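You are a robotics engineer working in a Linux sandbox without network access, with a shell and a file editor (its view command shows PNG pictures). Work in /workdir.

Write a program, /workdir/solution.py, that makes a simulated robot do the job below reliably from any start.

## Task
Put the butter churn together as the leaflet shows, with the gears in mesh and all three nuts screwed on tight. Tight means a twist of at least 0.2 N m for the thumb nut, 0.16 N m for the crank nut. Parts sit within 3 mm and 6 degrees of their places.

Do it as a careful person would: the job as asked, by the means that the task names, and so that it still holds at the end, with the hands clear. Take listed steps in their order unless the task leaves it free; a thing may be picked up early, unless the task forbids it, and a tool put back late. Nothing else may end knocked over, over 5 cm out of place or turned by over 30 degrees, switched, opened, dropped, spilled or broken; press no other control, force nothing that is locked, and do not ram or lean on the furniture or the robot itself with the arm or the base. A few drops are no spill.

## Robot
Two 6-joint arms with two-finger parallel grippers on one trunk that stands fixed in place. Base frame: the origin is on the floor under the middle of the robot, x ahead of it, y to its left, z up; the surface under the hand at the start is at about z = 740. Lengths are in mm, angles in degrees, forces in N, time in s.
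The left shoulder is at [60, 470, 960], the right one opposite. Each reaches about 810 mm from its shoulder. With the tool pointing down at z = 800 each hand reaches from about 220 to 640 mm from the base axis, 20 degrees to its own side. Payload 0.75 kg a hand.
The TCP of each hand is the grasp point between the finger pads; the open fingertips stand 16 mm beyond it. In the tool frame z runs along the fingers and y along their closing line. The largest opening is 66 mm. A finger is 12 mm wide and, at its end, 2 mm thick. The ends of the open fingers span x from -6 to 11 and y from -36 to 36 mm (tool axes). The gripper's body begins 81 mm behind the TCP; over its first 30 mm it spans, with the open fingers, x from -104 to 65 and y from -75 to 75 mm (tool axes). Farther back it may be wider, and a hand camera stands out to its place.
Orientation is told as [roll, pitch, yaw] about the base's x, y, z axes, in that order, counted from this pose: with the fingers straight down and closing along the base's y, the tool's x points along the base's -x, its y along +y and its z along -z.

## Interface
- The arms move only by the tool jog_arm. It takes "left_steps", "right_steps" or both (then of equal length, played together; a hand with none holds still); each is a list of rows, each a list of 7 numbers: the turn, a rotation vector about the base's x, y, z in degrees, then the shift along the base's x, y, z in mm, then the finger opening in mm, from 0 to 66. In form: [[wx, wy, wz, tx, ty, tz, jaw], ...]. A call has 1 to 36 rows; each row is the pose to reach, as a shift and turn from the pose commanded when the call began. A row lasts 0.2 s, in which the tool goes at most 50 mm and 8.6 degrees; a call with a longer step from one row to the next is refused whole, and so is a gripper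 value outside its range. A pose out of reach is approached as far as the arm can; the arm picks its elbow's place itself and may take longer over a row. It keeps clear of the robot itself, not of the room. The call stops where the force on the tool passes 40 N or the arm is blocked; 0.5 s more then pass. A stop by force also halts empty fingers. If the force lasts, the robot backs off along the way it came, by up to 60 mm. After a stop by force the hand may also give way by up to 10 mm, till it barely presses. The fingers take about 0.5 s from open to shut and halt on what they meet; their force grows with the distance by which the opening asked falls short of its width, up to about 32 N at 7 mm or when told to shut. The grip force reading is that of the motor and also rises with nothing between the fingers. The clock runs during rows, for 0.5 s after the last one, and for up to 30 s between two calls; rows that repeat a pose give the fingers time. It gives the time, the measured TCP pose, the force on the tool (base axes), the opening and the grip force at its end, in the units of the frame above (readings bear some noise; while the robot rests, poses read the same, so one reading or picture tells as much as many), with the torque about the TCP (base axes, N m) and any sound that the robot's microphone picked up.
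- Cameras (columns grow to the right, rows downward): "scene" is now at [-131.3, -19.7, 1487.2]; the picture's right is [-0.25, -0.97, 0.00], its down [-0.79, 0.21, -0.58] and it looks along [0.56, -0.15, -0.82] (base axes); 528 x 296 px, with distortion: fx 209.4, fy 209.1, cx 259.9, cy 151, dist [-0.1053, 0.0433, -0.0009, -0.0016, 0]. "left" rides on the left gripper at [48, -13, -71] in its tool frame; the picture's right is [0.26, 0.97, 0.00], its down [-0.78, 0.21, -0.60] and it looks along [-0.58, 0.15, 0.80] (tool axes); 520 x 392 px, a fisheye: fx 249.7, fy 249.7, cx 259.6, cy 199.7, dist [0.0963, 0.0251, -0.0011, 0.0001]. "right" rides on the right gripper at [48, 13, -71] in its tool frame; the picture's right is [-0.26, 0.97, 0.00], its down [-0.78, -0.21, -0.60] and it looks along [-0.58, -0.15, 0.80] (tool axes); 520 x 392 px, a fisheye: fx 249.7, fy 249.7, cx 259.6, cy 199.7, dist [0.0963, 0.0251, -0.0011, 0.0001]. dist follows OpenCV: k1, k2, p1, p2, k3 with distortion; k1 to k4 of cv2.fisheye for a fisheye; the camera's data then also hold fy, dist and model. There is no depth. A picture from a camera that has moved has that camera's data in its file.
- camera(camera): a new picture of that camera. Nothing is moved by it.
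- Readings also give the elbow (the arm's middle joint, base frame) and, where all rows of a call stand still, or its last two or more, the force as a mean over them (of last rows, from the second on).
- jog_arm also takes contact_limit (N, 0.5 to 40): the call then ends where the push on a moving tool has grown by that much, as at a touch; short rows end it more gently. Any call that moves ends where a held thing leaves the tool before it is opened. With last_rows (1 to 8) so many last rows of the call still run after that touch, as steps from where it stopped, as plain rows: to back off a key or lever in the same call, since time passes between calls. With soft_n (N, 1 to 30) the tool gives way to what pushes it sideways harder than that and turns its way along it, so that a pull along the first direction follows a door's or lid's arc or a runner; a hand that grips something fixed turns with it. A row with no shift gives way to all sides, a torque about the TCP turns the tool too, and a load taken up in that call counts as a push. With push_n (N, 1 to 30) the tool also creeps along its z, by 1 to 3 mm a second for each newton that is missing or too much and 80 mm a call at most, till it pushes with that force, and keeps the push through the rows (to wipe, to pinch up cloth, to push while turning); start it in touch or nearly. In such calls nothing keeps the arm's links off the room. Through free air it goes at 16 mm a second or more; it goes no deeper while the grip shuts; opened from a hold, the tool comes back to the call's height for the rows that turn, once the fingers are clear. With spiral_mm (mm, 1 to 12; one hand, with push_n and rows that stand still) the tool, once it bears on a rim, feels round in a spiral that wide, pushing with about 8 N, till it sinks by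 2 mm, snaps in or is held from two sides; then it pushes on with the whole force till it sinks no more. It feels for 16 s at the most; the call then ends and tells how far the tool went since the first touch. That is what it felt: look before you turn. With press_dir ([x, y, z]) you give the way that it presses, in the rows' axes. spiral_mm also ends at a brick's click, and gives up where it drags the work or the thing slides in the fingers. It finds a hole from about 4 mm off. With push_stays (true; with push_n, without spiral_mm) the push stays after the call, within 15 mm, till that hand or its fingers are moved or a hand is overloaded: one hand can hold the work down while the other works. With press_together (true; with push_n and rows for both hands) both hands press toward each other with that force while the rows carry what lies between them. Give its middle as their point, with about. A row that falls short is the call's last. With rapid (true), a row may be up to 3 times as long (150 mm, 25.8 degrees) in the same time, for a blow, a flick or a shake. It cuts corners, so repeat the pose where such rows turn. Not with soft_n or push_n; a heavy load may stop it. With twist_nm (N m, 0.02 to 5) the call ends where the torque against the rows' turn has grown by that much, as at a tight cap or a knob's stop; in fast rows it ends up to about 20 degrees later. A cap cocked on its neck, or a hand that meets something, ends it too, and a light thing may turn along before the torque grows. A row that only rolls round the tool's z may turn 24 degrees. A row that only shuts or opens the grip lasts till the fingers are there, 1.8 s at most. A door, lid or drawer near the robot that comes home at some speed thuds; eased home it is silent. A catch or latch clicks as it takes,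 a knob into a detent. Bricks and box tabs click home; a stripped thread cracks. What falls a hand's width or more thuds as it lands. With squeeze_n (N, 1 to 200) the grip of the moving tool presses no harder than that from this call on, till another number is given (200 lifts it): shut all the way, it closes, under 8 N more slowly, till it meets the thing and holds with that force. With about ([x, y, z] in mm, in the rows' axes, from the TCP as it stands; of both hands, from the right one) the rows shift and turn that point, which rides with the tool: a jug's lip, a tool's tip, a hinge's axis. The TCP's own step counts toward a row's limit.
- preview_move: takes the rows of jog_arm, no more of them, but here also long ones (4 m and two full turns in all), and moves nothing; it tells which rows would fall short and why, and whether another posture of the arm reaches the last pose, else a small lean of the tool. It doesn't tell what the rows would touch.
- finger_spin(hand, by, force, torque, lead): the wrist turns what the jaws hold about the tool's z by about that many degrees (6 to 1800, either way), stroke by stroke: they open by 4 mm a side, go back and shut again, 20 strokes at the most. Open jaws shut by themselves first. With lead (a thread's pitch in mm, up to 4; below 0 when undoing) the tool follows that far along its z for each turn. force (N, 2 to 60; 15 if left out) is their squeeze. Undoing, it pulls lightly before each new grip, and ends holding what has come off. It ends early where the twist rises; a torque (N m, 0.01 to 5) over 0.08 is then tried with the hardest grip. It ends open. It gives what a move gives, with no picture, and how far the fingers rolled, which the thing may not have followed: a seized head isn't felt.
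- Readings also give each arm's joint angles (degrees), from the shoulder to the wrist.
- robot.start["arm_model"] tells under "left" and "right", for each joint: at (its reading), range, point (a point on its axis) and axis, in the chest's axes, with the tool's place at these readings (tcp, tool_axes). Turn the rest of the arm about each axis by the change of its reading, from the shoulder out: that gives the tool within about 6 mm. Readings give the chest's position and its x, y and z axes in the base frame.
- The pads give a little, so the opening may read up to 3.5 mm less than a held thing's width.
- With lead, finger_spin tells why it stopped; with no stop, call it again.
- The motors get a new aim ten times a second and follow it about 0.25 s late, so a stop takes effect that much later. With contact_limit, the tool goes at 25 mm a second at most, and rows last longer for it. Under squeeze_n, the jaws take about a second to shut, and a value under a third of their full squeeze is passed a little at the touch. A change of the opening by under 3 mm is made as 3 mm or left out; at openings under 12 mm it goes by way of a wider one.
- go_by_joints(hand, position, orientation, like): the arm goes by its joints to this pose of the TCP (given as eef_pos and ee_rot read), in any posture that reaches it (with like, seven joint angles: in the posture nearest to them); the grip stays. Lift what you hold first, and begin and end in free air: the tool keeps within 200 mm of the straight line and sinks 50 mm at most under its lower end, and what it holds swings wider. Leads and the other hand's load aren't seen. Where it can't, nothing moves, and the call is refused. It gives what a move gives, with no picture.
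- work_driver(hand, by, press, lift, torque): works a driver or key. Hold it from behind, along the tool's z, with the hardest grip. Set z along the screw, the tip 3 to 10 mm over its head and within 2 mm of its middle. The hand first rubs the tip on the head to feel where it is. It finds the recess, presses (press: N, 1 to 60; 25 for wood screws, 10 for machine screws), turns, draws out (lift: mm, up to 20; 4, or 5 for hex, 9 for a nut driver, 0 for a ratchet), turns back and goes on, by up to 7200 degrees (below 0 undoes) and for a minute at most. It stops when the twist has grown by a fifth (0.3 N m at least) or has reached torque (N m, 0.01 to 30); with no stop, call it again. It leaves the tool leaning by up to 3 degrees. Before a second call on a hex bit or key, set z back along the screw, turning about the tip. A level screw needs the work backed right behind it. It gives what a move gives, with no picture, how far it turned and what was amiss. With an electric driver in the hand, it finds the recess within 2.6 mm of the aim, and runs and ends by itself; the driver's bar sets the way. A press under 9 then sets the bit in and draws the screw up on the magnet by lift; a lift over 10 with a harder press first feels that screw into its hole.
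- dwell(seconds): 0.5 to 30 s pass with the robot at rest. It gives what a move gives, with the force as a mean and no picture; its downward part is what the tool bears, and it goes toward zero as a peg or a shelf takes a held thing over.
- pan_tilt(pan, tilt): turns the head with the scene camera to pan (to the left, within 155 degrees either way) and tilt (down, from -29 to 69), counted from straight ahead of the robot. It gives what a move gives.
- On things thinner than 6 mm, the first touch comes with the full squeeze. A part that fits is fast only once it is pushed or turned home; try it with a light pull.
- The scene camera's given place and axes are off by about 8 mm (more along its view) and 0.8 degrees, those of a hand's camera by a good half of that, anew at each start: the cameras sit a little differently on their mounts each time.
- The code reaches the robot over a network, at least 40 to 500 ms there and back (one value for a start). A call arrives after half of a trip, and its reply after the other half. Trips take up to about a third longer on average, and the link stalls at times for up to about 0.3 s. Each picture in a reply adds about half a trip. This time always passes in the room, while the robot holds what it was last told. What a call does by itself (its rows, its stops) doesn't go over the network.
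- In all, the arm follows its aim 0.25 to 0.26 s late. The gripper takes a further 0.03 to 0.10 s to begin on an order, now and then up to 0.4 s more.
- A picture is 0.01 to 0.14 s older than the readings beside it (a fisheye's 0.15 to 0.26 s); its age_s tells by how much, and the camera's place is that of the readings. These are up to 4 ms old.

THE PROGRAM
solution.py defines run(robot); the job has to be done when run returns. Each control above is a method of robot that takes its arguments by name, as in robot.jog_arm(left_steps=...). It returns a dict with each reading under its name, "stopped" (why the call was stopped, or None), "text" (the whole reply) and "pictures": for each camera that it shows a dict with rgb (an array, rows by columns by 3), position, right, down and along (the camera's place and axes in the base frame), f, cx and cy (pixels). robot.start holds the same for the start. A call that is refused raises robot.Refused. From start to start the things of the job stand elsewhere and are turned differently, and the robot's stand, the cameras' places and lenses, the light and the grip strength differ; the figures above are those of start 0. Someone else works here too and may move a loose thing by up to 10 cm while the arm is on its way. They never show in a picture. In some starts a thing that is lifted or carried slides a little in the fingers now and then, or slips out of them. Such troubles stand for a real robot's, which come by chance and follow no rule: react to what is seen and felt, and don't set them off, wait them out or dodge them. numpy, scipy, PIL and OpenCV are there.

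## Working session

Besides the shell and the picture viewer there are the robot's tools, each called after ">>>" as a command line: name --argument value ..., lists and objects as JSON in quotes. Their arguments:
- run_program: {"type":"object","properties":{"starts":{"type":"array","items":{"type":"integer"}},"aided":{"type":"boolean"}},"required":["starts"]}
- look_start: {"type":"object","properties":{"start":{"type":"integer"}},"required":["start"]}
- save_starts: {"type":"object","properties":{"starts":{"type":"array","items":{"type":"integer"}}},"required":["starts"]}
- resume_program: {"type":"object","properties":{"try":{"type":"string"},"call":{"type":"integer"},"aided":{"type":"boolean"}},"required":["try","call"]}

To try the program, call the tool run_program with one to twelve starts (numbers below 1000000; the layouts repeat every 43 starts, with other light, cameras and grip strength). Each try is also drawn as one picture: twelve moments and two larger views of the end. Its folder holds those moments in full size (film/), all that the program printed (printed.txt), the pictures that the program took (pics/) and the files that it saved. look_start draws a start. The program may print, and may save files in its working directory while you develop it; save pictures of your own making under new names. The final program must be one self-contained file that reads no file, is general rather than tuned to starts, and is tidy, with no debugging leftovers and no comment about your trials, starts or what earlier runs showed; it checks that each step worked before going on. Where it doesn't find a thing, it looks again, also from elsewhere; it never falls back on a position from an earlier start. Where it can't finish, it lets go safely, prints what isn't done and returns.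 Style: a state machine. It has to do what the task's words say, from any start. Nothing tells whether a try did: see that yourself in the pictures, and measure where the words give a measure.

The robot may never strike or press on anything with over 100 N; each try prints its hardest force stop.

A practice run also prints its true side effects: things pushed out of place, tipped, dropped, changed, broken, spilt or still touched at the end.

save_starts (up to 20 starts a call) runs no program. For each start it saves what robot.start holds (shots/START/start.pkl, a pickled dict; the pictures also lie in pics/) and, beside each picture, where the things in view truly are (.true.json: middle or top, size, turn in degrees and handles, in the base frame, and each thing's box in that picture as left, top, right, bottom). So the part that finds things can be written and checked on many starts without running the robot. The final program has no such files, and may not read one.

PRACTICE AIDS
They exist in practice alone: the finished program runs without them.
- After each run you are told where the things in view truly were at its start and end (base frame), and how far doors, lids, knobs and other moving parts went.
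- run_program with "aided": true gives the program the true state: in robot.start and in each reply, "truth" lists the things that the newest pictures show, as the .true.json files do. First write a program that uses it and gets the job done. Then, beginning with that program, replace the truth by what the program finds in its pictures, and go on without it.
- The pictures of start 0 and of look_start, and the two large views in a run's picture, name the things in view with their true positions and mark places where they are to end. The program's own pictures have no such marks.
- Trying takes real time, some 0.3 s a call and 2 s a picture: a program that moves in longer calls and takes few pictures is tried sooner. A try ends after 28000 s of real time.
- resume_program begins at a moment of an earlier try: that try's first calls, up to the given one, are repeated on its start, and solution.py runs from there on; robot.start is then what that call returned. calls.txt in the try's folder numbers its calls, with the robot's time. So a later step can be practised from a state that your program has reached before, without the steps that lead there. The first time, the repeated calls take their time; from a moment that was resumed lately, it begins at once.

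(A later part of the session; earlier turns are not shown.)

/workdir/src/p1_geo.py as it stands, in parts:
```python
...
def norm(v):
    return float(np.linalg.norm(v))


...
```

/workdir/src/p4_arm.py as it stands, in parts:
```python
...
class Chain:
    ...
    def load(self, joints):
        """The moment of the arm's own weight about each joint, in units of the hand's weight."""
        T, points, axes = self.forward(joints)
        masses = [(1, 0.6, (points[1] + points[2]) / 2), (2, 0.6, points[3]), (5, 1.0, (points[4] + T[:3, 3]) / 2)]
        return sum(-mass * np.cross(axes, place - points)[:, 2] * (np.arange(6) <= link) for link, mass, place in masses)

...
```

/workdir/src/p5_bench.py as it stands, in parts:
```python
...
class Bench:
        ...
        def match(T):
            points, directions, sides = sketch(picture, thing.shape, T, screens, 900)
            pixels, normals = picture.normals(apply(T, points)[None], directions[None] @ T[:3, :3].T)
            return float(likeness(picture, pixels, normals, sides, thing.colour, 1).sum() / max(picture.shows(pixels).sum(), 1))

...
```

View /workdir/pics/m.png

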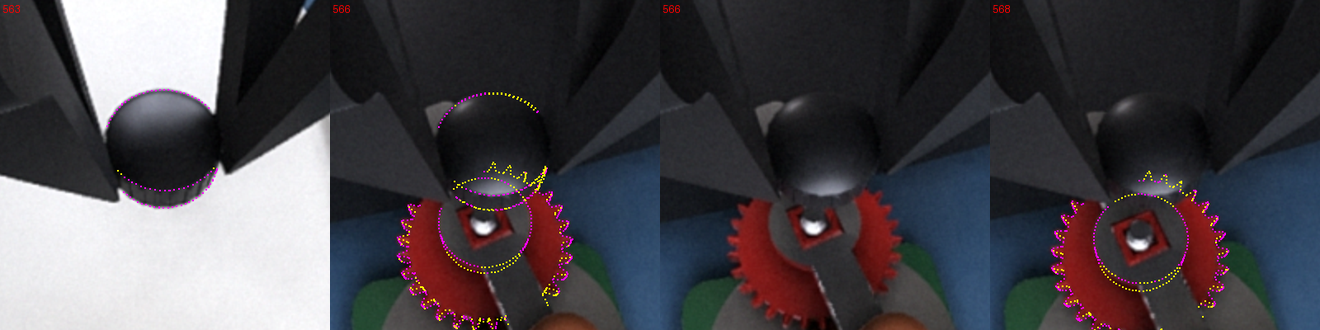

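```bash
cd /workdir; awk '/aim small gear/{p=1} p' runs/028_start0/out.txt | cut -c1-135 | head -42; python3 - <<'E'
import pickle
L=pickle.load(open('runs/028_start0/log.pkl','rb'))['log']
last=None
for e in L[425:520]:
    T=e['rep'].get('truth') or []
    x=[(t['name'][-6:],t['centre'],t['yaw'],t['tilt']) for t in T if t['name'] in('small gear','churn paddle') and 'yaw' in t]
    if x!=last and e['n']>455: print(e['n'],x)
    last=x
E
```

```text
== 434 aim small gear t=872.2 real=1379
  436 see frame 0.81/129/2.12 by [-0.1  0.7 -0.5  0.1 -0.   0.5] err [-2.6  3.1  1.3] 0.5
  436 see paddle 0.53/81/0.81 by [ 2.3  4.4 -0.5 -1.2 -1.3 -2.8] err [2.7 3.1 0.8] -0.4
  436 see bridge 0.75/440/2.20 by [-0.4 -0.6  0.   0.   0.1 -0.1] err [-3.2  3.6  1.4] 1.7
== 436 find small gear t=877.6 real=1382
  438 see small gear 0.61/490/1.10 by [-0.2  1.6 -0.8  0.  -0.   0.1] err [-0.3  4.5 -0.8] 0.6
  438 see large gear 0.72/561/1.36 by [ 1.6  2.2  1.6 -0.   0.  -0.1] err [0.1 3.3 1.6] 0.8
== 438 pick small gear t=881.9 real=1385
  grasp right small gear at [ 538. -207.  746.] cost 0.1 lean 0 j5 5 room 6.8 stretch 548
  440 see small gear 0.67/482/1.34 by [-0.6  1.  -0.2  0.1 -0.1  0.6] err [-0.9  5.5 -0.2] 1.2
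  442 see small gear 0.76/457/1.60 by [ 0.1  0.4 -0.4  0.  -0.1 -0.5] err [-0.9  6.  -0.6] 0.7
  451 settle 8 UNSETTLED [-0.6 -1.6 -1.1 -0.2  0.4  0. ]
  452 clasp small gear 17.7 (17.9) force 32.1
  454 see small gear* 0.79/297/1.77 by [ 0.3  0.1 -0.  -0.3 -0.4  0.3] err [-0.3  6.3 -1. ] 1.0
  454 see small gear* 0.79/297/1.77 by [ 0.3  0.1 -0.1 -0.4 -0.4  0.3] err [-0.3  6.3 -1. ] 1.0
== 454 put_on small gear t=904.0 real=1397
  seat (4.9,3.6,140.7 yaw -46.9 tilt 0.0) held [ -4.1  -0.  -27.5  -0.4   0.1 -27.9]
  457 see small gear* 0.66/298/1.50 by [-0.1 -0.1  0.5 -0.1 -0.2 -0.6] err [-3.9  2.8  2. ] 0.0
  457 see small gear* 0.66/298/1.50 by [-0.2 -0.1  0.6 -0.1 -0.2 -0.6] err [-3.9  2.9  2.1] 0.1
  457 see bridge 0.73/390/2.04 by [-0.3 -0.   0.9  0.3  0.4 -0.5] err [-3.4  3.6  2.2] 1.2
  460 see small gear* 0.64/297/1.48 by [-0.1 -0.1  0.5  0.1 -0.3 -0.1] err [-4.   3.1  1.8] 0.4
  460 see bridge 0.74/378/2.06 by [-0.   0.  -0.4  0.2  0.4 -0.1] err [-3.4  3.6  1.8] 1.1
  463 see small gear* 0.60/298/1.44 by [-0.1 -0.1  0.5 -0.1 -0.3 -0.1] err [-3.7  3.8  1.7] 0.8 tilt 2
  463 see bridge 0.73/350/1.99 by [-0.   0.4  0.6  0.2  0.4  0.3] err [-3.4  3.9  2.4] 1.4
  464 dip [  0.2  -0.2 -12. ] gap [ -0.6  -1.5 -17.7  -0.2  -0.9   0.6] F [-3. -4.  5.] []
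  465 see small gear* 0.56/299/1.43 by [ 0.1 -0.2 -0.1 -0.2 -0.  -0.8] err [-3.9  3.   1.3] 0.1 tilt 2
  465 see bridge 0.75/342/1.96 by [-0.1  0.3 -0.1  0.2  0.2  0.1] err [-3.5  4.2  2.3] 1.5
  466 peck [-0.6 -0.9 -0. ] gap [ -0.8   1.  -17.    0.4  -1.4   0.2] F [-5. -7.  4.] []
  467 peck [-0.6  0.8 -0. ] gap [ -0.6  -1.1 -17.1  -0.1  -1.5  -0.1] F [ 1. -0.  7.] []
  468 peck [-0.5 -0.9 -0. ] gap [  0.4   0.3 -16.9   0.2  -1.6  -2.8] F [-1. -3.  5.] []
  469 see small gear* 0.56/299/1.44 by [-0.1 -0.2  0.1 -0.3  0.1 -0.5] err [-4.1  3.6  1.1] 0.5 tilt 2
  469 see bridge 0.72/348/1.91 by [-0.2 -0.5 -1.4  0.2  0.5 -0.6] err [-3.7  3.7  1. ] 0.9
  470 peck [ 0.6  0.2 -0. ] gap [ -0.5  -1.4 -18.5  -0.   -1.4   2.4] F [-2. -2.  5.] []
  471 peck [-1.2 -1.3 -0. ] gap [  1.2   1.2 -18.4   0.2  -1.5  -5.6] F [-3. -6.  6.] []
  472 peck [ 1.8  0.5 -0. ] gap [ -0.7  -0.4 -18.6   0.2  -1.3   5.6] F [-1. -3.  6.] []
  473 see small gear* 0.60/299/1.48 by [ 0.  -0.1  0.   0.  -0.  -0.3] err [-4.   3.6  1.1] 0.5 tilt 2
  473 see bridge 0.72/333/1.93 by [ 0.2 -0.2  0.1  0.1  0.4  0.1] err [-3.6  3.5  1. ] 1.0
  474 peck [-0.8  0.7 -0. ] gap [ -0.3  -0.4 -18.4  -0.1  -1.1   0.5] F [-3. -3.  6.] []
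  475 peck [-0.8 -1.4 -0. ] gap [  0.7   1.  -18.4   0.4  -1.4  -0.1] F [-5. -7.  3.] []
  476 peck [ 1.8  1.3 -0. ] gap [ -1.1  -0.8 -18.3  -0.2  -0.9  -3.2] F [-1. -1.  7.] []
  477 see small gear* 0.58/298/1.46 by [ 0.1 -0.1 -0.  -0.  -0.2  0.1] err [-3.6  3.   1. ] 0.4 tilt 2
  477 see bridge 0.71/355/1.94 by [0.1 0.2 0.6 0.  0.4 0.5] err [-3.5  3.7  1.7] 1.5
456 [('paddle', [298.0, -59.0, 829.0], -140.0, 0), ('l gear', [304.0, -53.0, 934.0], -141.0, 1)]
459 [('paddle', [298.0, -59.0, 829.0], -140.0, 0), ('l gear', [304.0, -55.0, 934.0], -141.0, 1)]
461 [('paddle', [298.0, -59.0, 829.0], -140.0, 0), ('l gear', [305.0, -56.0, 918.0], -142.0, 1)]
462 [('paddle', [298.0, -59.0, 829.0], -140.0, 0), ('l gear', [304.0, -55.0, 914.0], -142.0, 2)]
464 [('paddle', [298.0, -59.0, 829.0], -140.0, 0), ('l gear', [305.0, -53.0, 908.0], -142.0, 2)]
466 [('paddle', [298.0, -59.0, 829.0], -140.0, 0), ('l gear', [305.0, -55.0, 908.0], -141.0, 2)]
467 [('paddle', [299.0, -59.0, 829.0], -140.0, 0), ('l gear', [305.0, -53.0, 908.0], -140.0, 2)]
468 [('paddle', [298.0, -59.0, 829.0], -140.0, 0), ('l gear', [304.0, -55.0, 908.0], -138.0, 2)]
470 [('paddle', [298.0, -59.0, 829.0], -140.0, 0), ('l gear', [305.0, -54.0, 908.0], -144.0, 2)]
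471 [('paddle', [298.0, -59.0, 829.0], -140.0, 0), ('l gear', [303.0, -56.0, 908.0], -136.0, 2)]
472 [('paddle', [299.0, -58.0, 829.0], -140.0, 1), ('l gear', [305.0, -55.0, 908.0], -147.0, 2)]
474 [('paddle', [298.0, -59.0, 829.0], -140.0, 0), ('l gear', [304.0, -55.0, 908.0], -142.0, 2)]
475 [('paddle', [298.0, -59.0, 829.0], -140.0, 0), ('l gear', [303.0, -56.0, 908.0], -141.0, 2)]
476 [('paddle', [299.0, -58.0, 829.0], -140.0, 0), ('l gear', [305.0, -54.0, 908.0], -138.0, 2)]
478 [('paddle', [298.0, -59.0, 829.0], -140.0, 0), ('l gear', [304.0, -54.0, 908.0], -144.0, 2)]
479 [('paddle', [298.0, -59.0, 829.0], -140.0, 0), ('l gear', [304.0, -57.0, 908.0], -135.0, 2)]
480 [('paddle', [298.0, -59.0, 829.0], -140.0, 0), ('l gear', [304.0, -54.0, 908.0], -147.0, 2)]
482 [('paddle', [298.0, -58.0, 829.0], -140.0, 0), ('l gear', [303.0, -55.0, 908.0], -142.0, 2)]
483 [('paddle', [298.0, -58.0, 829.0], -140.0, 0), ('l gear', [306.0, -54.0, 908.0], -141.0, 1)]
484 [('paddle', [298.0, -59.0, 829.0], -140.0, 0), ('l gear', [304.0, -54.0, 908.0], -138.0, 2)]
486 [('paddle', [298.0, -59.0, 829.0], -140.0, 0), ('l gear', [304.0, -56.0, 908.0], -143.0, 2)]
487 [('paddle', [298.0, -59.0, 829.0], -140.0, 0), ('l gear', [304.0, -55.0, 908.0], -135.0, 2)]
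488 [('paddle', [298.0, -58.0, 829.0], -140.0, 0), ('l gear', [303.0, -53.0, 908.0], -147.0, 2)]
490 [('paddle', [298.0, -59.0, 829.0], -140.0, 0), ('l gear', [303.0, -54.0, 928.0], -147.0, 2)]
491 [('paddle', [298.0, -59.0, 829.0], -140.0, 0), ('l gear', [305.0, -55.0, 932.0], -141.0, 1)]
493 [('paddle', [298.0, -59.0, 829.0], -140.0, 0), ('l gear', [303.0, -55.0, 931.0], -141.0, 1)]
495 [('paddle', [298.0, -59.0, 829.0], -140.0, 0), ('l gear', [303.0, -54.0, 920.0], -141.0, 1)]
496 [('paddle', [298.0, -59.0, 829.0], -140.0, 0), ('l gear', [304.0, -54.0, 916.0], -141.0, 1)]
498 [('paddle', [298.0, -59.0, 829.0], -140.0, 0), ('l gear', [305.0, -54.0, 908.0], -141.0, 1)]
500 [('paddle', [299.0, -58.0, 829.0], -140.0, 0), ('l gear', [304.0, -54.0, 908.0], -141.0, 1)]
501 [('paddle', [298.0, -58.0, 829.0], -140.0, 0), ('l gear', [304.0, -54.0, 908.0], -141.0, 1)]
502 [('paddle', [299.0, -58.0, 829.0], -140.0, 0), ('l gear', [304.0, -55.0, 908.0], -138.0, 1)]
504 [('paddle', [298.0, -59.0, 829.0], -140.0, 0), ('l gear', [305.0, -53.0, 908.0], -143.0, 1)]
505 [('paddle', [298.0, -59.0, 829.0], -140.0, 0), ('l gear', [303.0, -55.0, 908.0], -135.0, 1)]
506 [('paddle', [298.0, -58.0, 829.0], -140.0, 0), ('l gear', [306.0, -55.0, 908.0], -146.0, 1)]
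508 [('paddle', [299.0, -58.0, 829.0], -140.0, 0), ('l gear', [304.0, -54.0, 908.0], -142.0, 1)]
509 [('paddle', [298.0, -59.0, 829.0], -140.0, 0), ('l gear', [303.0, -56.0, 908.0], -141.0, 1)]
510 [('paddle', [299.0, -58.0, 829.0], -140.0, 0), ('l gear', [305.0, -55.0, 908.0], -138.0, 1)]
512 [('paddle', [298.0, -58.0, 829.0], -140.0, 0), ('l gear', [303.0, -53.0, 908.0], -143.0, 1)]
513 [('paddle', [298.0, -58.0, 829.0], -140.0, 0), ('l gear', [305.0, -56.0, 908.0], -134.0, 1)]
514 [('paddle', [299.0, -58.0, 829.0], -140.0, 0), ('l gear', [305.0, -52.0, 908.0], -146.0, 1)]
515 [('paddle', [298.0, -58.0, 829.0], -140.0, 0), ('l gear', [305.0, -52.0, 908.0], -146.0, 1)]
516 [('paddle', [298.0, -58.0, 829.0], -140.0, 0), ('l gear', [302.0, -56.0, 908.0], -141.0, 2)]
517 [('paddle', [298.0, -58.0, 829.0], -140.0, 0), ('l gear', [306.0, -56.0, 908.0], -141.0, 1)]
518 [('paddle', [298.0, -58.0, 829.0], -140.0, 0), ('l gear', [303.0, -54.0, 908.0], -138.0, 1)]
520 [('paddle', [299.0, -58.0, 829.0], -140.0, 0), ('l gear', [303.0, -56.0, 908.0], -143.0, 2)]
```

```bash
cd /workdir; for s in 0 3 4 5 6 8 9 10 11 12; do echo "--- $s"; awk '/aim small gear/{p=1;next} /==/{if(p)exit} p' runs/028_start$s/out.txt | grep "paddle\|bridge" | cut -c7-135; grep -m1 "^  seat.*140.7" <(awk '/put_on small gear/{p=1} p' runs/028_start$s/out.txt)| cut -c1-40; done; cd dev;  rm -f ../pics/m.png; python3 show.py 028_start0 4 330 436z 436zr 436 457Z
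```

```text
--- 0
see paddle 0.53/81/0.81 by [ 2.3  4.4 -0.5 -1.2 -1.3 -2.8] err [2.7 3.1 0.8] -0.4
see bridge 0.75/440/2.20 by [-0.4 -0.6  0.   0.   0.1 -0.1] err [-3.2  3.6  1.4] 1.7
  seat (4.9,3.6,140.7 yaw -46.9 tilt 0.0
--- 3
see paddle 0.64/106/0.92 by [ 0.9  0.1  1.5 -0.  -0.8 -4.2] err [ 3.8 -2.2  2.5] -4.8
see bridge 0.79/438/2.13 by [ 0.5  0.7  0.1 -0.1  0.1 -0.1] err [ 2.9 -0.4  1.1] -0.2
  seat (0.5,-1.0,140.7 yaw -27.1 tilt 0.
--- 4
see paddle 0.68/98/1.02 by [-1.8  0.4 -0.8  0.3  0.5 -3.6] err [3.6 0.6 0.3] -4.4
see bridge 0.69/446/2.04 by [-0.1 -1.4 -0.1 -0.2  0.3  1. ] err [4.4 0.4 1. ] 0.8
  seat (1.4,-1.5,140.7 yaw -44.6 tilt 0.
--- 5
see paddle 0.69/100/0.96 by [-2.5  3.2  0.3  1.4  0.7  1.4] err [1.5 2.3 1.5] 1.0
see bridge 0.84/441/2.25 by [ 0.3 -1.  -0.5 -0.2  0.2 -0.1] err [-1.  -0.8  0.7] -0.1
  seat (1.0,-1.2,140.7 yaw 115.1 tilt 0.
--- 6
see paddle 0.53/66/0.73 by [ 0.6 -1.8  0.   1.6 -0.7 -0.5] err [-0.8 -2.8  1.9] -0.4
see bridge 0.75/446/2.06 by [-2.  -1.  -0.9 -0.1  0.3 -0.3] err [0.  0.7 0.9] 0.3
  seat (-5.2,-6.0,140.7 yaw -39.7 tilt 0
--- 8
see paddle 0.56/75/1.02 by [  0.8   1.1   0.3   0.1  -0.4 -13.5] err [-1.9  0.6  1.4] -11.5
see bridge 0.78/441/2.22 by [-2.2 -0.9 -0.7 -0.1  0.4 -1.7] err [-2.6  2.8  0.4] 0.6
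  seat (0.2,-0.2,140.7 yaw -25.9 tilt 0.
--- 9
see paddle 0.68/104/1.11 by [ 3.4 -1.4  0.6 -0.1 -1.1 -4.6] err [ 4.8 -3.   1.1] -4.0
see bridge 0.75/441/2.14 by [ 0.6 -0.6  0.4 -0.2  0.3  0.5] err [ 3.6 -0.6  0.9] 0.6
  seat (-0.3,-1.1,140.7 yaw -27.5 tilt 0
--- 10
see paddle 0.75/105/1.10 by [-0.3 -0.5  1.1  0.1 -0.  -5.2] err [3.1 2.2 2.9] -2.9
see bridge 0.78/434/2.16 by [-2.3  1.4 -0.9 -0.1  0.3 -0.9] err [1.9 1.6 0.8] -0.4
--- 11
see paddle 0.53/92/0.76 by [-0.  -2.4  0.2 -0.7 -0.   2.7] err [-2.8 -2.5  1. ] 3.2
see bridge 0.81/428/2.19 by [ 2.  -0.3 -0.3 -0.2  0.3  1.7] err [-1.2  0.7  0.4] 0.5
  seat (0.1,-1.8,140.7 yaw 92.8 tilt 0.0
--- 12
see paddle 0.55/101/0.92 by [  0.7   1.5  -2.3   0.3  -0.  -10.8] err [ 2.5  0.4 -2.2] -11.2
see bridge 0.73/450/2.13 by [-0.  -0.8 -0.  -0.   0.2  0.4] err [2.5 0.4 0.1] 0.6
  seat (1.3,-0.9,140.7 yaw -34.6 tilt 0.
```

View /workdir/pics/m.png

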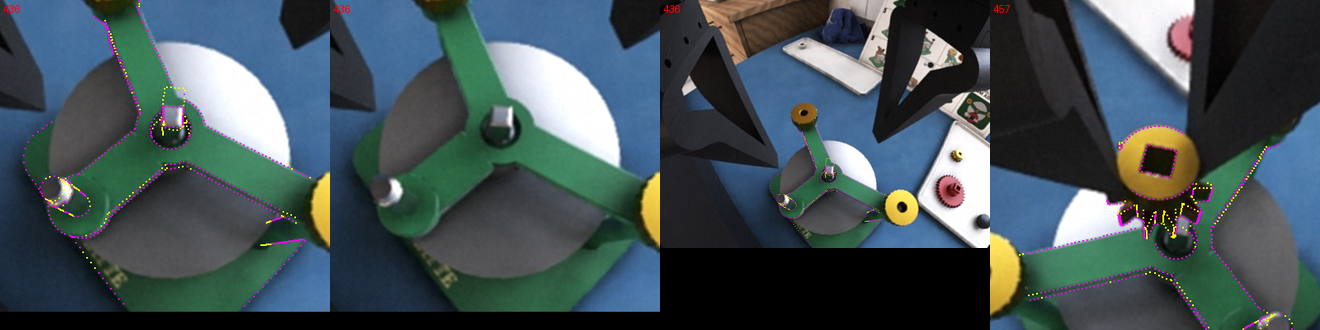

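```bash
cd /workdir/dev; cat > sm.py <<'E'
# compact summary: sm.py run [starts]
import sys,glob,re
run=sys.argv[1]; dirs=[f'/workdir/runs/{run}_start{s}' for s in sys.argv[2:]] or sorted(glob.glob(f'/workdir/runs/{run}_start*'),key=lambda d:int(d.split('start')[-1]))
AB={'first thumb nut':'n1','second thumb nut':'n2','small gear':'sg','large gear':'lg','crank nut':'cn','crank':'cr','paddle':'pd','bridge':'br','jar':'jar','lid':'lid'}
for d in dirs:
    out=[]; cur=None; F=''
    for l in open(d+'/out.txt'):
        m=re.match(r'== (\d+) (\w+) (.*?) ?t=',l)
        if m:
            if cur: out.append(cur[0]+(f":{cur[1]}p" if cur[1] else '')+(f"F{cur[2]:.0f}" if cur[2]>11 else '')+cur[3]); cur=None
            n,st,p=m.groups()
            if st=='put_on': cur=[AB[p],0,0,'']
            elif st in('set_aside','survey','locate','resume','give_up'): out.append(f"[{st[:6]}{n}]")
        elif cur and re.match(r'\s+\d+ (peck|dip|slide)',l):
            cur[1]+=' peck ' in l; f=re.search(r'F \[(.*?)\]',l); cur[2]=max(cur[2],max(abs(float(x)) for x in f.group(1).split()))
        elif ' wrench ' in l: out.append('w'+l.split()[2][1:])
        elif 'clasp post' in l: F=l.split()[-1]
        elif not l.startswith((' ','==')) and 'discover' not in l and l.strip():
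            if cur: out.append(cur[0]+f":{cur[1]}p"); cur=None
            out.append(f"<{n} {l.strip()[:60]}>")
    print(d.split('_')[-1][5:],F,' '.join(out)[:900])
E
python3 sm.py 028
```

```text
0 32.0 [locate4] [survey26] [locate77] jar pd:1p lid br n1 w.32 n2 w.32 sg:18p <454 put_on: the small gear stays 17 mm above its seat> sg:18p <490 put_on: the small gear stays 17 mm above its seat> [set_as524] sg:18p <556 put_on: the small gear stays 18 mm above its seat> sg:18p <592 put_on: the small gear stays 18 mm above its seat> [set_as628] sg:18p <658 put_on: the small gear stays 17 mm above its seat>
2 32.9 [locate4] [survey26] [locate75] jar:2p pd:1p lid:1pF12 br:2p n1 w.33 <326 find: the second thumb nut is gone from its place> [survey334] <368 find: the second thumb nut is gone from its place> [survey376] <410 find: the second thumb nut is gone from its place> [survey418] <452 find: the second thumb nut is gone from its place> [survey460] <494 find: the second thumb nut is gone from its place>
3 33.0 [locate4] [survey26] [locate77] jar pd lid:1pF15 br:1p n1F13 w.33 n2:1pF12 w.31 sg:1p lg:2p cr cn:7p <607 screw: the fingers closed to 0 mm, not on the crank nut> [resume618] <622 screw: the fingers closed to 0 mm, not on the crank nut> [resume632] <637 screw: the fingers closed to 0 mm, not on the crank nut> [resume648] <652 screw: the fingers closed to 0 mm, not on the crank nut> [resume664] <668 screw: the fingers closed to 0 mm, not on the crank nut>
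4 21.0 [locate4] [survey26] [locate80] jar pd:1p lid br:2p n1 [set_as263] n1:6p w.30 n2:2p w.33 sg lg:1p cr:2p cn w.27 <723 The churn is put together.>
5 32.9 [locate4] [survey26] [locate75] jar pd lidF13 br n1:7p w.30 n2:4p w.30 sg lg cr cn [set_as558] cn w.31 <654 The churn is put together.>
6 32.7 [locate4] [survey26] [locate92] jar pd lid:2pF12 br:1p n1:6p w.33 n2:2p w.30 sg:18p <461 put_on: the small gear stays 17 mm above its seat> sg:18p <500 put_on: the small gear stays 18 mm above its seat> [set_as535] sg lg:1p cr:2p cn w.29 <725 The churn is put together.>
7 32.8 [locate4] [survey26] [locate91] jar pd:1p lid:0p <194 put_on: the lid slipped out of the left hand> <207 pick: the lid is not where it was> <213 find: the lid is gone from its place> [survey221] <260 pick: the lid is not where it was> <270 pick: the lid is not where it was>
8 23.2 [locate4] [survey26] [locate75] <101 pick: the jar slipped out of the left hand> <117 pick: the jar slipped out of the left hand> jar pd lidF14 br:1p n1 w.26 <382 pick: the fingers closed to 0 mm, not on the second thumb nu> n2:5p <443 screw: the fingers closed to 0 mm, not on the second thumb n> [resume557] w.25 sg:9p lg cr cn w.30 <841 The churn is put together.>
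9 27.5 [locate4] [survey26] [locate77] jar:1p pd:1p lid:2p br n1 w.31 n2:1p w.31 sg lg:2p cr cn:7p <568 screw: the fingers closed to 0 mm, not on the crank nut> [resume582] <586 screw: the fingers closed to 0 mm, not on the crank nut> [resume597] <602 screw: the fingers closed to 0 mm, not on the crank nut> [resume613] <617 screw: the fingers closed to 0 mm, not on the crank nut> [resume629] <634 screw: the fingers closed to 0 mm, not on the crank nut>
10 32.9 [locate4] [survey26] [locate67] jar pd lid:2p br n1:4p w.34 n2 w.32 <457 pick: the fingers closed to 26 mm, not on the small gear> <480 pick: the small gear is not where it was> <491 pick: the fingers closed to 26 mm, not on the small gear> <512 pick: the fingers closed to 26 mm, not on the small gear> <533 pick: the fingers closed to 26 mm, not on the small gear>
11 23.9 [locate4] [survey26] [locate93] jar pd lid:1pF14 br n1 w.30 n2:3p w.38 sg lg cr cn:7p <587 screw: the fingers closed to 0 mm, not on the crank nut> [resume597] <601 screw: the fingers closed to 0 mm, not on the crank nut> [resume611] <615 screw: the fingers closed to 0 mm, not on the crank nut> [resume626] <631 screw: the fingers closed to 0 mm, not on the crank nut> [resume641] <645 screw: the fingers closed to 0 mm, not on the crank nut>
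12 32.9 [locate4] [survey26] [locate68] jar pd:1p lid:4p br:2p n1:2p w.33 n2:1p w.31 sg:3p lg:1p cr:1p cn:7p <587 screw: the fingers closed to 0 mm, not on the crank nut> [resume598] <602 screw: the fingers closed to 0 mm, not on the crank nut> [resume614] <618 screw: the fingers closed to 0 mm, not on the crank nut> [resume633] <638 screw: the fingers closed to 0 mm, not on the crank nut> [resume650] <654 screw: the fingers closed to 0 mm, not on the crank nut>
```

```bash
cd /workdir; awk '/find small gear/{p=1} p' runs/028_start10/out.txt | cut -c1-135 | head -24; echo; grep -n "discover\|second" runs/028_start2/out.txt | cut -c1-330 | head -12
```

```text
== 455 find small gear t=923.8 real=1505
  457 see small gear 0.64/482/1.25 by [-1.6  4.3 -1.1  0.   0.   1.1] err [ 1.8  1.2 -1.1] -0.3
  457 see large gear 0.81/560/1.61 by [-2.4  4.   0.5 -0.2  0.2  0.5] err [1.3 1.3 0.5] -0.5
== 457 pick small gear t=927.9 real=1508
  grasp right small gear at [ 539. -106.  746.] cost 1.5 lean 9 j5 -34 room 8.1 stretch 576
  459 see small gear 0.61/454/1.39 by [ 0.3  3.3 -0.1 -0.   0.  -0.1] err [ 2.   4.5 -0.1] -0.4
  461 see small gear 0.63/428/1.64 by [-0.2  0.5  0.6 -0.  -0.   0.6] err [1.9 5.  0.6] 0.2
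  470 settle 8 UNSETTLED [ 1.   0.4  5.5  0.3 -0.6 -0. ]
  471 clasp small gear 25.8 (17.9) force 32.7
pick: the fingers closed to 26 mm, not on the small gear
== 471 recover small gear t=949.0 real=1517
  472 slide  gap  F [-0.  0. -5.] []
  476 slide  gap  F [ 2.  2. -4.] []
== 476 aim small gear t=958.2 real=1522
  478 see frame 0.76/124/2.01 by [-0.5  0.1 -1.2 -0.1 -0.1  0.1] err [3.  1.8 0.6] -0.5
  478 see paddle 0.69/112/0.97 by [-2.   0.4  1.3 -0.1  1.   4.7] err [1.9 4.2 1.9] 1.9
  478 see bridge 0.79/438/2.18 by [ 0.5 -0.4  0.4 -0.2 -0.3 -0.7] err [2.3 1.3 0.9] -1.0
== 478 find small gear t=961.6 real=1525
  480 see small gear 0.67/479/1.31 by [-0.4 -5.3 -0.7 -0.   0.  -0.9] err [ 1.6  1.6 -0.1] -0.6
  480 see large gear 0.79/530/1.54 by [ 0.2  0.1  0.  -0.1  0.2 -0.1] err [1.5 1.4 0. ] -0.6
== 480 pick small gear t=965.8 real=1529
  grasp right small gear at [ 539. -107.  746.] cost 1.2 lean 9 j5 -17 room 5.9 stretch 572
  482 see small gear 0.66/452/1.49 by [ 0.2  2.6  0.6 -0.   0.   0.6] err [1.9 4.3 0.6] -0.0
  484 see small gear 0.01/431/0.00 BAD by [ 2.  -2.8  0.7 -0.  -0.1  0.3] err [36.9 80.5  1.3] -0.8

13:39 discover tray [ 522 -207  740] | tray [588 326 740] | jar [593 207 746] err [2.3 5.7 0. ] | paddle [588 454 746] err [-1.   6.2  0. ] 1.0 | lid [588 341 746] err [-0.8  6.7  0. ] | bridge [ 593 -176  746] err [4.8 4.2 0. ] 1.3 | first thumb nut [ 510 -305  746] err [5. 5. 0.] | second thumb nut [ 690 -377  740] err [11.2  
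209:== 324 aim second thumb nut t=657.7 real=1272
212:== 326 find second thumb nut t=663.7 real=1275
213:  328 see second thumb nut 0.53/186/0.00 BAD by [-2.3 -1.5 -3.7  0.1  0.2 -0.4] err [ 8.9  4.9 -2.7] tilt 90
214:328 discover second thumb nut -
215:  330 see second thumb nut 0.44/187/0.00 BAD by [-5.  -3.7 -1.  -0.  -0.  -0.1] err [6.2 2.7 0. ] tilt 90
216:330 discover second thumb nut -
217:  332 see second thumb nut 0.56/187/0.00 BAD by [-6.3 -1.   1.5 -0.1  0.  -0. ] err [4.9 5.4 2.5] tilt 90
218:332 discover second thumb nut -
219:find: the second thumb nut is gone from its place
220:== 332 recover second thumb nut t=680.0 real=1285
223:== 334 survey second thumb nut t=684.6 real=1287
```

```bash
cd /workdir; python3 - <<'E'
import json,glob
for s in range(20):
    T={}
    for f in glob.glob(f'shots/{s}/pics/*.true.json')+glob.glob(f'shots/{s}/*.true.json'):
        d=json.load(open(f)); L=d if isinstance(d,list) else d.get('things',d)
        for t in L:
            if isinstance(t,dict) and 'tilt' in t and 'foot_top_z' in t: T[(t['name'],tuple(t['centre']))]=t
    print(s,[(t['name'],t['centre'],t['tilt'],t['foot_top_z']) for t in T.values() if t['tilt']>2 and 'leaflet' not in t['name']], [(t['name'][:7],t['centre'][:2]) for t in T.values() if 'nut' in t['name'] and t['foot_top_z'][0]<743])
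E
cd dev; rm -f ../pics/m.png; python3 show.py 028_start2 3 440 328r 328zr 330zr
```

```text
0 [] []
1 [] []
2 [('thumb nut', [679.0, -383.0, 754.0], 90, [739.0, 769.0])] [('thumb n', [679.0, -383.0])]
3 [] [('thumb n', [510.0, -310.0])]
4 [] []
5 [] []
6 [] []
7 [] []
8 [] []
9 [] []
10 [] []
11 [] []
12 [] []
13 [] []
14 [] []
15 [] [('thumb n', [647.0, -459.0])]
16 [] []
17 [] []
18 [] []
19 [] []
```

View /workdir/pics/m.png

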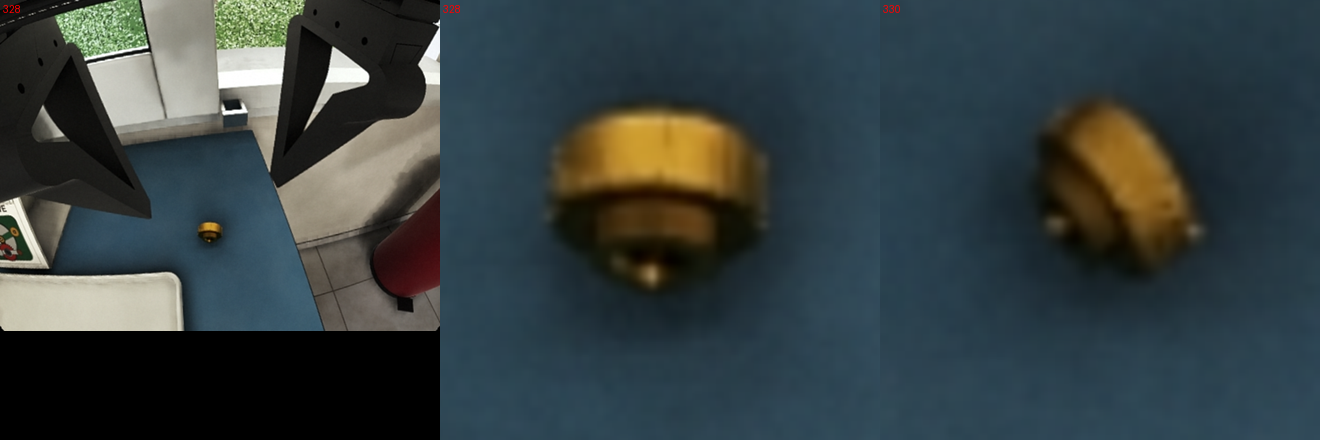

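```bash
cd /workdir; cat > dev/tr.py <<'E'
# tr.py run from to name side : calls with the truth of one thing
import pickle,sys,numpy as np
L=pickle.load(open(f'/workdir/runs/{sys.argv[1]}/log.pkl','rb'))['log']; side=sys.argv[5] if len(sys.argv)>5 else 'right'
for e in L:
    if int(sys.argv[2])<=e['n']<=int(sys.argv[3]) and e['name']!='camera':
        r=e['rep']; rows=e['kw'].get(side+'_steps',[])
        print(e['n'],e['name'][:3],len(rows),np.round(rows[-1][3:]).astype(int) if rows else '',r[side+'_eef_pos'],r[side+'_opening'],[(t['centre'],t['tilt']) for t in r.get('truth') or [] if sys.argv[4] in t['name'] and 'tilt' in t],(r['stopped'] or '')[:16],[l[:60] for l in r['text'].split('\n') if 'sound' in l or 'thud' in l] or '')
E
python3 dev/tr.py 026_start15 173 177 paddle left; python3 dev/tr.py 028_start7 190 197 lid left;  python3 dev/tr.py 028_start8 108 112 jar left; python3 dev/tr.py 028_start8 121 140 jar left; grep -n "jar" runs/028_start8/out.txt | sed -n 3,30p | cut -c1-130
```

```text
173 jog 3 [0 0 0 0] [566.7, 387.3, 866.0] 9.0 [([568.0, 394.0, 817.0], 0)]  
174 jog 7 [ 2  1 49  0] [567.6, 388.4, 905.2] 9.0 [([569.0, 394.0, 856.0], 0)]  
176 jog 31 [-281 -448   67    0] [509.8, 292.1, 922.5] 0.0 [([532.0, 337.0, 817.0], 0)] stopped in row 7 
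177 jog 2 [ 4 -1 13  0] [510.5, 290.7, 924.9] 0.0 [([532.0, 337.0, 817.0], 0)]  
190 jog 6 [  5  -2 -22  44] [589.6, 329.1, 783.3] 43.8 [([589.0, 334.0, 759.0], 0)]  
191 jog 2 [-1  3 -7 44] [588.6, 329.7, 777.5] 43.8 [([589.0, 334.0, 759.0], 0)]  
192 jog 3 [0 0 0 0] [590.2, 329.2, 777.4] 22.4 [([590.0, 333.0, 759.0], 0)]  
193 jog 7 [ 6 -1 55  0] [589.5, 330.2, 813.0] 22.4 [([588.0, 334.0, 795.0], 0)]  
195 jog 27 [-310 -377  133    0] [479.8, 189.7, 864.7] 0.0 [([506.0, 231.0, 762.0], 13)] stopped in row 1 
196 jog 2 [ 5 -5 16  0] [482.9, 188.1, 869.8] 0.0 [([506.0, 231.0, 762.0], 13)]  
197 jog 3 [ 0  0  0 20] [483.4, 188.3, 871.0] 19.9 [([506.0, 231.0, 762.0], 13)]  
108 jog 3 [0 0 0 0] [558.0, 108.6, 836.4] 4.8 [([590.0, 152.0, 796.0], 0)]  
109 jog 7 [ 1 -1 56  0] [557.5, 108.6, 872.0] 0.0 [([586.0, 150.0, 796.0], 0)] stopped in row 7 
110 jog 2 [ 4 -2 17  0] [558.5, 107.2, 874.7] 0.0 [([586.0, 150.0, 796.0], 0)]  
111 jog 3 [ 0  0  0 20] [558.5, 106.8, 875.2] 20.0 [([586.0, 150.0, 796.0], 0)]  
112 jog 7 [-16  13  57  20] [547.0, 115.5, 937.9] 20.0 [([586.0, 150.0, 796.0], 0)]  
122 jog 6 [  7  -5 -21  26] [562.8, 99.1, 843.5] 25.8 [([586.0, 150.0, 796.0], 0)]  
123 jog 2 [ 1  3 -8 26] [564.6, 99.0, 838.8] 25.8 [([586.0, 150.0, 796.0], 0)]  
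124 jog 2 [-1 -1  6 26] [563.8, 99.5, 838.5] 25.8 [([586.0, 150.0, 796.0], 0)]  
125 jog 3 [0 0 0 0] [564.0, 99.7, 838.5] 4.5 [([585.0, 150.0, 796.0], 0)]  
126 jog 7 [ 1 -1 50  0] [563.4, 99.6, 873.2] 0.0 [([585.0, 150.0, 796.0], 0)] stopped in row 7 
127 jog 2 [ 3 -3 17  0] [564.1, 98.9, 874.9] 0.0 [([585.0, 150.0, 796.0], 0)]  
128 jog 3 [ 0  0  0 20] [565.0, 98.2, 878.8] 20.0 [([585.0, 150.0, 796.0], 0)]  
129 jog 7 [-20   7  60  20] [551.6, 103.3, 942.0] 20.0 [([585.0, 150.0, 796.0], 0)]  
130 jog 5 [ 4 -3 23 20] [554.1, 100.7, 961.5] 20.0 [([585.0, 150.0, 796.0], 0)]  
131 jog 0  [553.9, 100.6, 961.9] 20.0 [([585.0, 150.0, 796.0], 0)]  
132 go_ 0  [553.5, 101.0, 958.2] 20.0 [([585.0, 150.0, 796.0], 0)]  
133 jog 6 [ -5  69 -13  66] [545.8, 169.4, 947.3] 66.0 [([585.0, 150.0, 796.0], 0)]  
135 jog 6 [-13 -57 -40  26] [534.9, 116.3, 896.7] 26.0 [([585.0, 150.0, 796.0], 0)]  
137 jog 5 [ 21 -15 -41  26] [554.0, 103.7, 864.3] 26.0 [([585.0, 150.0, 796.0], 0)]  
139 jog 6 [  8  -5 -21  26] [559.6, 97.9, 843.8] 26.0 [([585.0, 150.0, 796.0], 0)]  
140 jog 3 [ 1  2 -9 26] [564.0, 98.1, 839.2] 26.0 [([585.0, 150.0, 796.0], 0)]  
13:39 discover tray [ 521 -259  740] | tray [581 278 740] | jar [584 158 746] err [-6.5  7.4  0. ] | paddle [531 437 746] err [-12
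24:== 75 locate jar t=163.4 real=838
34:== 99 aim jar t=224.6 real=940
35:== 99 find jar t=224.6 real=940
36:  101 see jar 0.68/395/1.25 by [ 0.8 -1.1 -0.4 -0.   0.3 -6.9] err [-5.6  6.4 -0.4]
38:== 101 pick jar t=231.3 real=944
39:  grasp left jar at [585. 157. 746.] cost 0.1 lean 20 j5 5 room 30.0 stretch 548
40:  103 see jar 0.77/368/1.35 by [ 0.9  0.4  0.4  0.1 -0.1 -6.9] err [-4.7  6.8  0.4]
41:  105 see jar 0.80/359/1.42 by [-0.3 -0.1  0.7  0.2 -0.1 -1.5] err [-5.   6.7  1.1]
42:  108 clasp jar 4.8 (4.0) force 23.2
44:pick: the jar slipped out of the left hand
45:== 109 recover jar t=242.8 real=951
48:== 114 aim jar t=250.4 real=954
49:== 114 find jar t=250.4 real=954
50:  117 see jar 0.72/389/1.27 by [-4.6 -1.5  5.8 -0.1  0.2 -7. ] err [-5.3  7.  -0.2]
52:== 117 pick jar t=253.1 real=957
53:  grasp left jar at [581. 157. 746.] cost 0.1 lean 20 j5 5 room 30.0 stretch 545
54:  119 see jar 0.79/366/1.38 by [ 1.   0.3  0.6  0.2 -0.   6.7] err [-4.2  7.2  0.6]
55:  121 see jar 0.79/356/1.40 by [-0.5  0.1  0.8  0.2 -0.   0.9] err [-4.7  7.3  1.4]
56:  125 clasp jar 4.5 (4.0) force 22.8
58:pick: the jar slipped out of the left hand
59:== 126 recover jar t=265.3 real=964
62:== 131 aim jar t=272.9 real=966
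63:== 131 find jar t=272.9 real=966
64:  134 see jar 0.74/395/1.31 by [-0.6 -1.   5.4 -0.1  0.2 -7.2] err [-5.7  6.3 -0.6]
66:== 134 pick jar t=275.5 real=970
67:  grasp left jar at [579. 156. 746.] cost 0.1 lean 20 j5 5 room 30.0 stretch 544
68:  136 see jar 0.79/366/1.39 by [ 0.8  0.7  0.7  0.2 -0.1  6.8] err [-4.8  6.8  0.7]
```

```bash
cd /workdir; python3 - <<'E'
import re,glob,pickle,numpy as np
# true slide of each held part: height of the part relative to the hand, at clasp and at later calls
for d in sorted(glob.glob('runs/028_start*'),key=lambda d:int(d.split('start')[-1]))+['runs/026_start15','runs/026_start1']:
    L={e['n']:e for e in pickle.load(open(d+'/log.pkl','rb'))['log']}
    out=[]; st=None
    TR={'jar':'churn jar','paddle':'churn paddle','lid':'churn lid','bridge':'churn bridge','first thumb nut':'thumb nut','second thumb nut':'thumb nut'}
    for l in open(d+'/out.txt'):
        m=re.match(r'== \d+ (\w+)',l)
        if m: st=m.group(1)
        m=re.match(r'\s+(\d+) clasp (.*?) ([\d.]+) \(',l)
        if m and st=='pick':
            n=int(m.group(1)); p=m.group(2); side='left' if p in('jar','paddle','lid') else 'right'
            def rel(n):
                r=L[n]['rep']; e=np.array(r.get(side+'_eef_pos',[np.nan]*3)); T=[t for t in r.get('truth') or [] if t['name']==TR.get(p,p) and 'tilt' in t]
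                if not T or np.isnan(e[0]): return np.nan,0
                t=min(T,key=lambda t:np.linalg.norm(np.array(t['centre'])-e)); return t['centre'][2]-e[2],t['tilt']
            a,b=rel(n),rel(n+1); c=[x for x in (rel(k) for k in range(n+2,n+5)) if not np.isnan(x[0])]
            c=c[-1] if c else (np.nan,0)
            out.append(f"{p[:3] if 'nut' not in p else p[0]+'n'} {b[0]-a[0]:.0f}/{c[0]-a[0]:.0f}"+(f"t{c[1]}" if c[1]>3 else ''))
    print(d.split('start')[-1],' | '.join(out))
E
awk '/find second thumb nut/{p=1} p' runs/028_start8/out.txt | cut -c1-135 | head -12; python3 dev/tr.py 028_start8 384 398 "thumb nut" | cut -c1-120
```

```text
0 jar -1/-1 | pad -1/2 | lid 1/2 | bri -0/-2 | fn -1/-4 | sn -1/-4 | sma 0/-2 | sma -1/-2 | sma -1/-2
2 jar 0/-0 | pad -1/2 | lid 1/3 | bri 1/-1 | fn -0/-1
3 jar 0/1 | pad -1/2 | lid 0/2 | bri 0/-2t7 | fn -0/-1 | sn -0/-1 | sma -0/-1 | lar 0/-0 | cra 0/-0 | cn 1/-0
4 jar -0/1 | pad -26/-26 | lid 1/1 | bri 0/-4 | fn -1/-0 | fn 0/-2 | sn -0/-3 | sma -0/-2 | lar 0/-2 | cra 0/-3 | cn 0/-2
5 jar 1/2 | pad 0/2 | lid 1/3 | bri 0/1 | fn -0/0 | sn -1/0 | sma 0/1 | lar 0/1 | cra 0/1 | cn 1/1t19 | cn 0/2
6 jar -0/1 | pad 0/3 | lid -0/3 | bri 0/-0 | fn 0/-1 | sn -0/-0 | sma -0/-0 | sma 0/-0 | lar -0/0 | cra -0/-0 | cn -0/0
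7 jar 1/1 | pad -0/1 | lid 0/-89t13
8 jar -36/-102 | jar -35/-104 | jar 1/-1 | pad -0/-8 | lid 0/-1 | bri 0/1 | fn 0/0 | sn 0/-52 | sn -1/1t4 | sma 0/-2 | lar -0/1 | cra 0/1 | cn 0/1
9 jar 1/-4 | pad -1/0 | lid -1/-1 | bri 0/-2 | fn 0/-3 | sn 0/-4 | sma -0/-1 | lar 0/-2 | cra 1/-2 | cn 0/-2
== 380 find second thumb nut t=658.0 real=1237
  382 see second thumb nut 0.92/186/2.72 by [-0.6  0.7  0.2 -0.   0.1 -0.1] err [2.  6.  0.2]
  382 see small gear 0.74/430/1.42 by [ 0.8 -0.1  0.9 -0.   0.1  0.4] err [0.1 5.8 0.9] 0.3
== 382 pick second thumb nut t=662.9 real=1240
  grasp right second thumb nut at [ 595. -352.  746.] cost 0.2 lean 0 j5 12 room 6.9 stretch 548
  384 see second thumb nut 0.82/182/2.70 by [ 0.6  0.1 -0.6 -0.1 -0.1  2.1] err [ 2.5  6.1 -0.6]
  386 see second thumb nut 0.82/181/2.29 by [ 0.1  0.   1.2 -0.1  0.   0. ] err [2.6 6.1 0.6]
  390 clasp second thumb nut 0.0 (26.5) force 17.4
pick: the fingers closed to 0 mm, not on the second thumb nut
== 390 recover second thumb nut t=672.9 real=1244
  391 slide  gap  F [ 0. -0. -5.] []
  395 slide  gap  F [ 2.  0. -4.] []
385 jog 6 [ -5  -1 -48  44] [593.4, -360.2, 793.7] 44.0 [([593.0, -358.0, 753.0], 0), ([308.0, -117.0, 888.0], 0)]  
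387 jog 6 [  0   0 -22  44] [591.0, -360.0, 769.0] 44.0 [([536.0, -331.0, 753.0], 0), ([308.0, -117.0, 888.0], 0)]  
388 jog 2 [ 3 -1 -2 44] [594.5, -359.6, 766.9] 44.0 [([536.0, -331.0, 753.0], 0), ([308.0, -117.0, 888.0], 0)]  
389 jog 2 [ 0  1  6 44] [592.9, -359.6, 766.7] 44.0 [([536.0, -331.0, 753.0], 0), ([308.0, -117.0, 888.0], 0)]  
390 jog 3 [0 0 0 0] [592.8, -359.3, 766.7] 0.0 [([536.0, -331.0, 753.0], 0), ([308.0, -117.0, 888.0], 0)]  
391 jog 0  [592.7, -359.2, 766.7] 0.0 [([536.0, -331.0, 753.0], 0), ([308.0, -117.0, 888.0], 0)]  
392 jog 2 [ 1 -1  0  0] [592.3, -359.3, 766.9] 0.0 [([536.0, -331.0, 753.0], 0), ([308.0, -117.0, 888.0], 0)]  
393 jog 3 [ 0  0  0 20] [593.7, -359.0, 767.0] 20.0 [([536.0, -331.0, 753.0], 0), ([308.0, -117.0, 888.0], 0)]  
394 jog 7 [ 2  1 64 20] [592.4, -359.2, 818.2] 20.0 [([536.0, -331.0, 753.0], 0), ([308.0, -117.0, 888.0], 0)]  
395 jog 5 [-1  0  8 20] [592.0, -359.1, 827.1] 20.0 [([536.0, -331.0, 753.0], 0), ([308.0, -117.0, 888.0], 0)]  
396 jog 19 [-273  371  108   66] [327.6, 11.8, 950.0] 65.8 [([536.0, -331.0, 753.0], 0), ([308.0, -117.0, 888.0], 0)]  
398 jog 18 [ 240 -381  -29   66] [562.4, -366.3, 922.0] 65.8 [([536.0, -331.0, 753.0], 0), ([308.0, -117.0, 888.0], 0)] Traceback (most recent call last):
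  File "<stdin>", line 17, in <module>
  File "<stdin>", line 14, in rel
KeyError: 542
```

```bash
cd /workdir; grep -n "== .* pick paddle" runs/028_start4/out.txt; grep -h "clasp paddle\|clasp jar" runs/028_start{4,8,9,11,0,5}/out.txt | awk '{printf $3" "$4"/"$7"; "}'; echo; python3 - <<'E'
import pickle
for run,a,b in (('028_start4',137,144),('028_start8',107,110),('028_start8',168,176)):
  L=pickle.load(open(f'runs/{run}/log.pkl','rb'))['log']
  for e in L[a-1:b]:
    r=e['rep']
    if e['name']!='camera': print(e['n'],r['time_s'],r['left_eef_pos'],r['left_opening'],r['left_grasp_force'],r['left_ft_force'],[(t['centre'],t['yaw']) for t in r['truth'] if t['name']=='churn paddle'] if a!=107 else '')
E
```

```text
69:== 138 pick paddle t=299.2 real=1040
jar 4.5/20.8; paddle 8.8/20.7; jar 4.8/23.2; jar 4.5/22.8; jar 4.5/23.3; paddle 8.8/23.1; jar 3.6/27.0; paddle 8.7/27.1; jar 3.4/24.5; paddle 9.0/23.7; jar 4.4/31.9; paddle 8.7/32.4; jar 4.0/32.7; paddle 8.4/32.5; 
137 299.2 [584.3, 443.9, 958.5] 65.8 0.0 [-13.5, 1.0, -3.6] [([615.0, 443.0, 817.0], 105.0)]
139 302.0 [591.5, 440.7, 930.1] 35.7 0.0 [12.3, -1.2, 0.4] [([615.0, 443.0, 817.0], 105.0)]
141 304.3 [604.4, 441.9, 895.3] 35.7 0.0 [-8.4, 0.0, 0.8] [([615.0, 443.0, 817.0], 105.0)]
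143 306.8 [612.4, 440.0, 871.8] 35.7 0.0 [-10.9, 1.4, 0.9] [([615.0, 443.0, 817.0], 105.0)]
144 308.0 [614.7, 438.8, 866.7] 35.7 0.1 [-2.2, 0.2, 1.8] [([615.0, 443.0, 817.0], 105.0)]
107 238.9 [558.0, 108.1, 837.3] 25.8 0.1 [-4.1, 2.6, 2.4] 
108 240.3 [558.0, 108.6, 836.4] 4.8 23.2 [-8.7, 7.0, 1.9] 
109 242.8 [557.5, 108.6, 872.0] 0.0 18.7 [-0.2, 0.3, -0.1] 
110 243.8 [558.5, 107.2, 874.7] 0.0 17.9 [2.2, -2.2, -4.0] 
169 324.4 [512.7, 432.5, 958.9] 66.0 0.1 [-5.7, 0.5, -0.8] [([543.0, 430.0, 817.0], -133.0)]
171 326.8 [518.1, 431.8, 935.9] 36.0 0.1 [9.3, -1.1, 0.0] [([543.0, 430.0, 817.0], -133.0)]
173 329.1 [533.3, 431.7, 896.1] 36.0 0.1 [-7.8, 1.4, 0.8] [([543.0, 430.0, 817.0], -133.0)]
175 331.3 [541.4, 428.6, 874.7] 36.0 0.1 [-6.3, 0.1, 1.1] [([543.0, 430.0, 817.0], -133.0)]
176 332.3 [542.3, 428.6, 869.9] 36.0 0.0 [-3.7, 1.1, 1.4] [([543.0, 430.0, 817.0], -133.0)]
```

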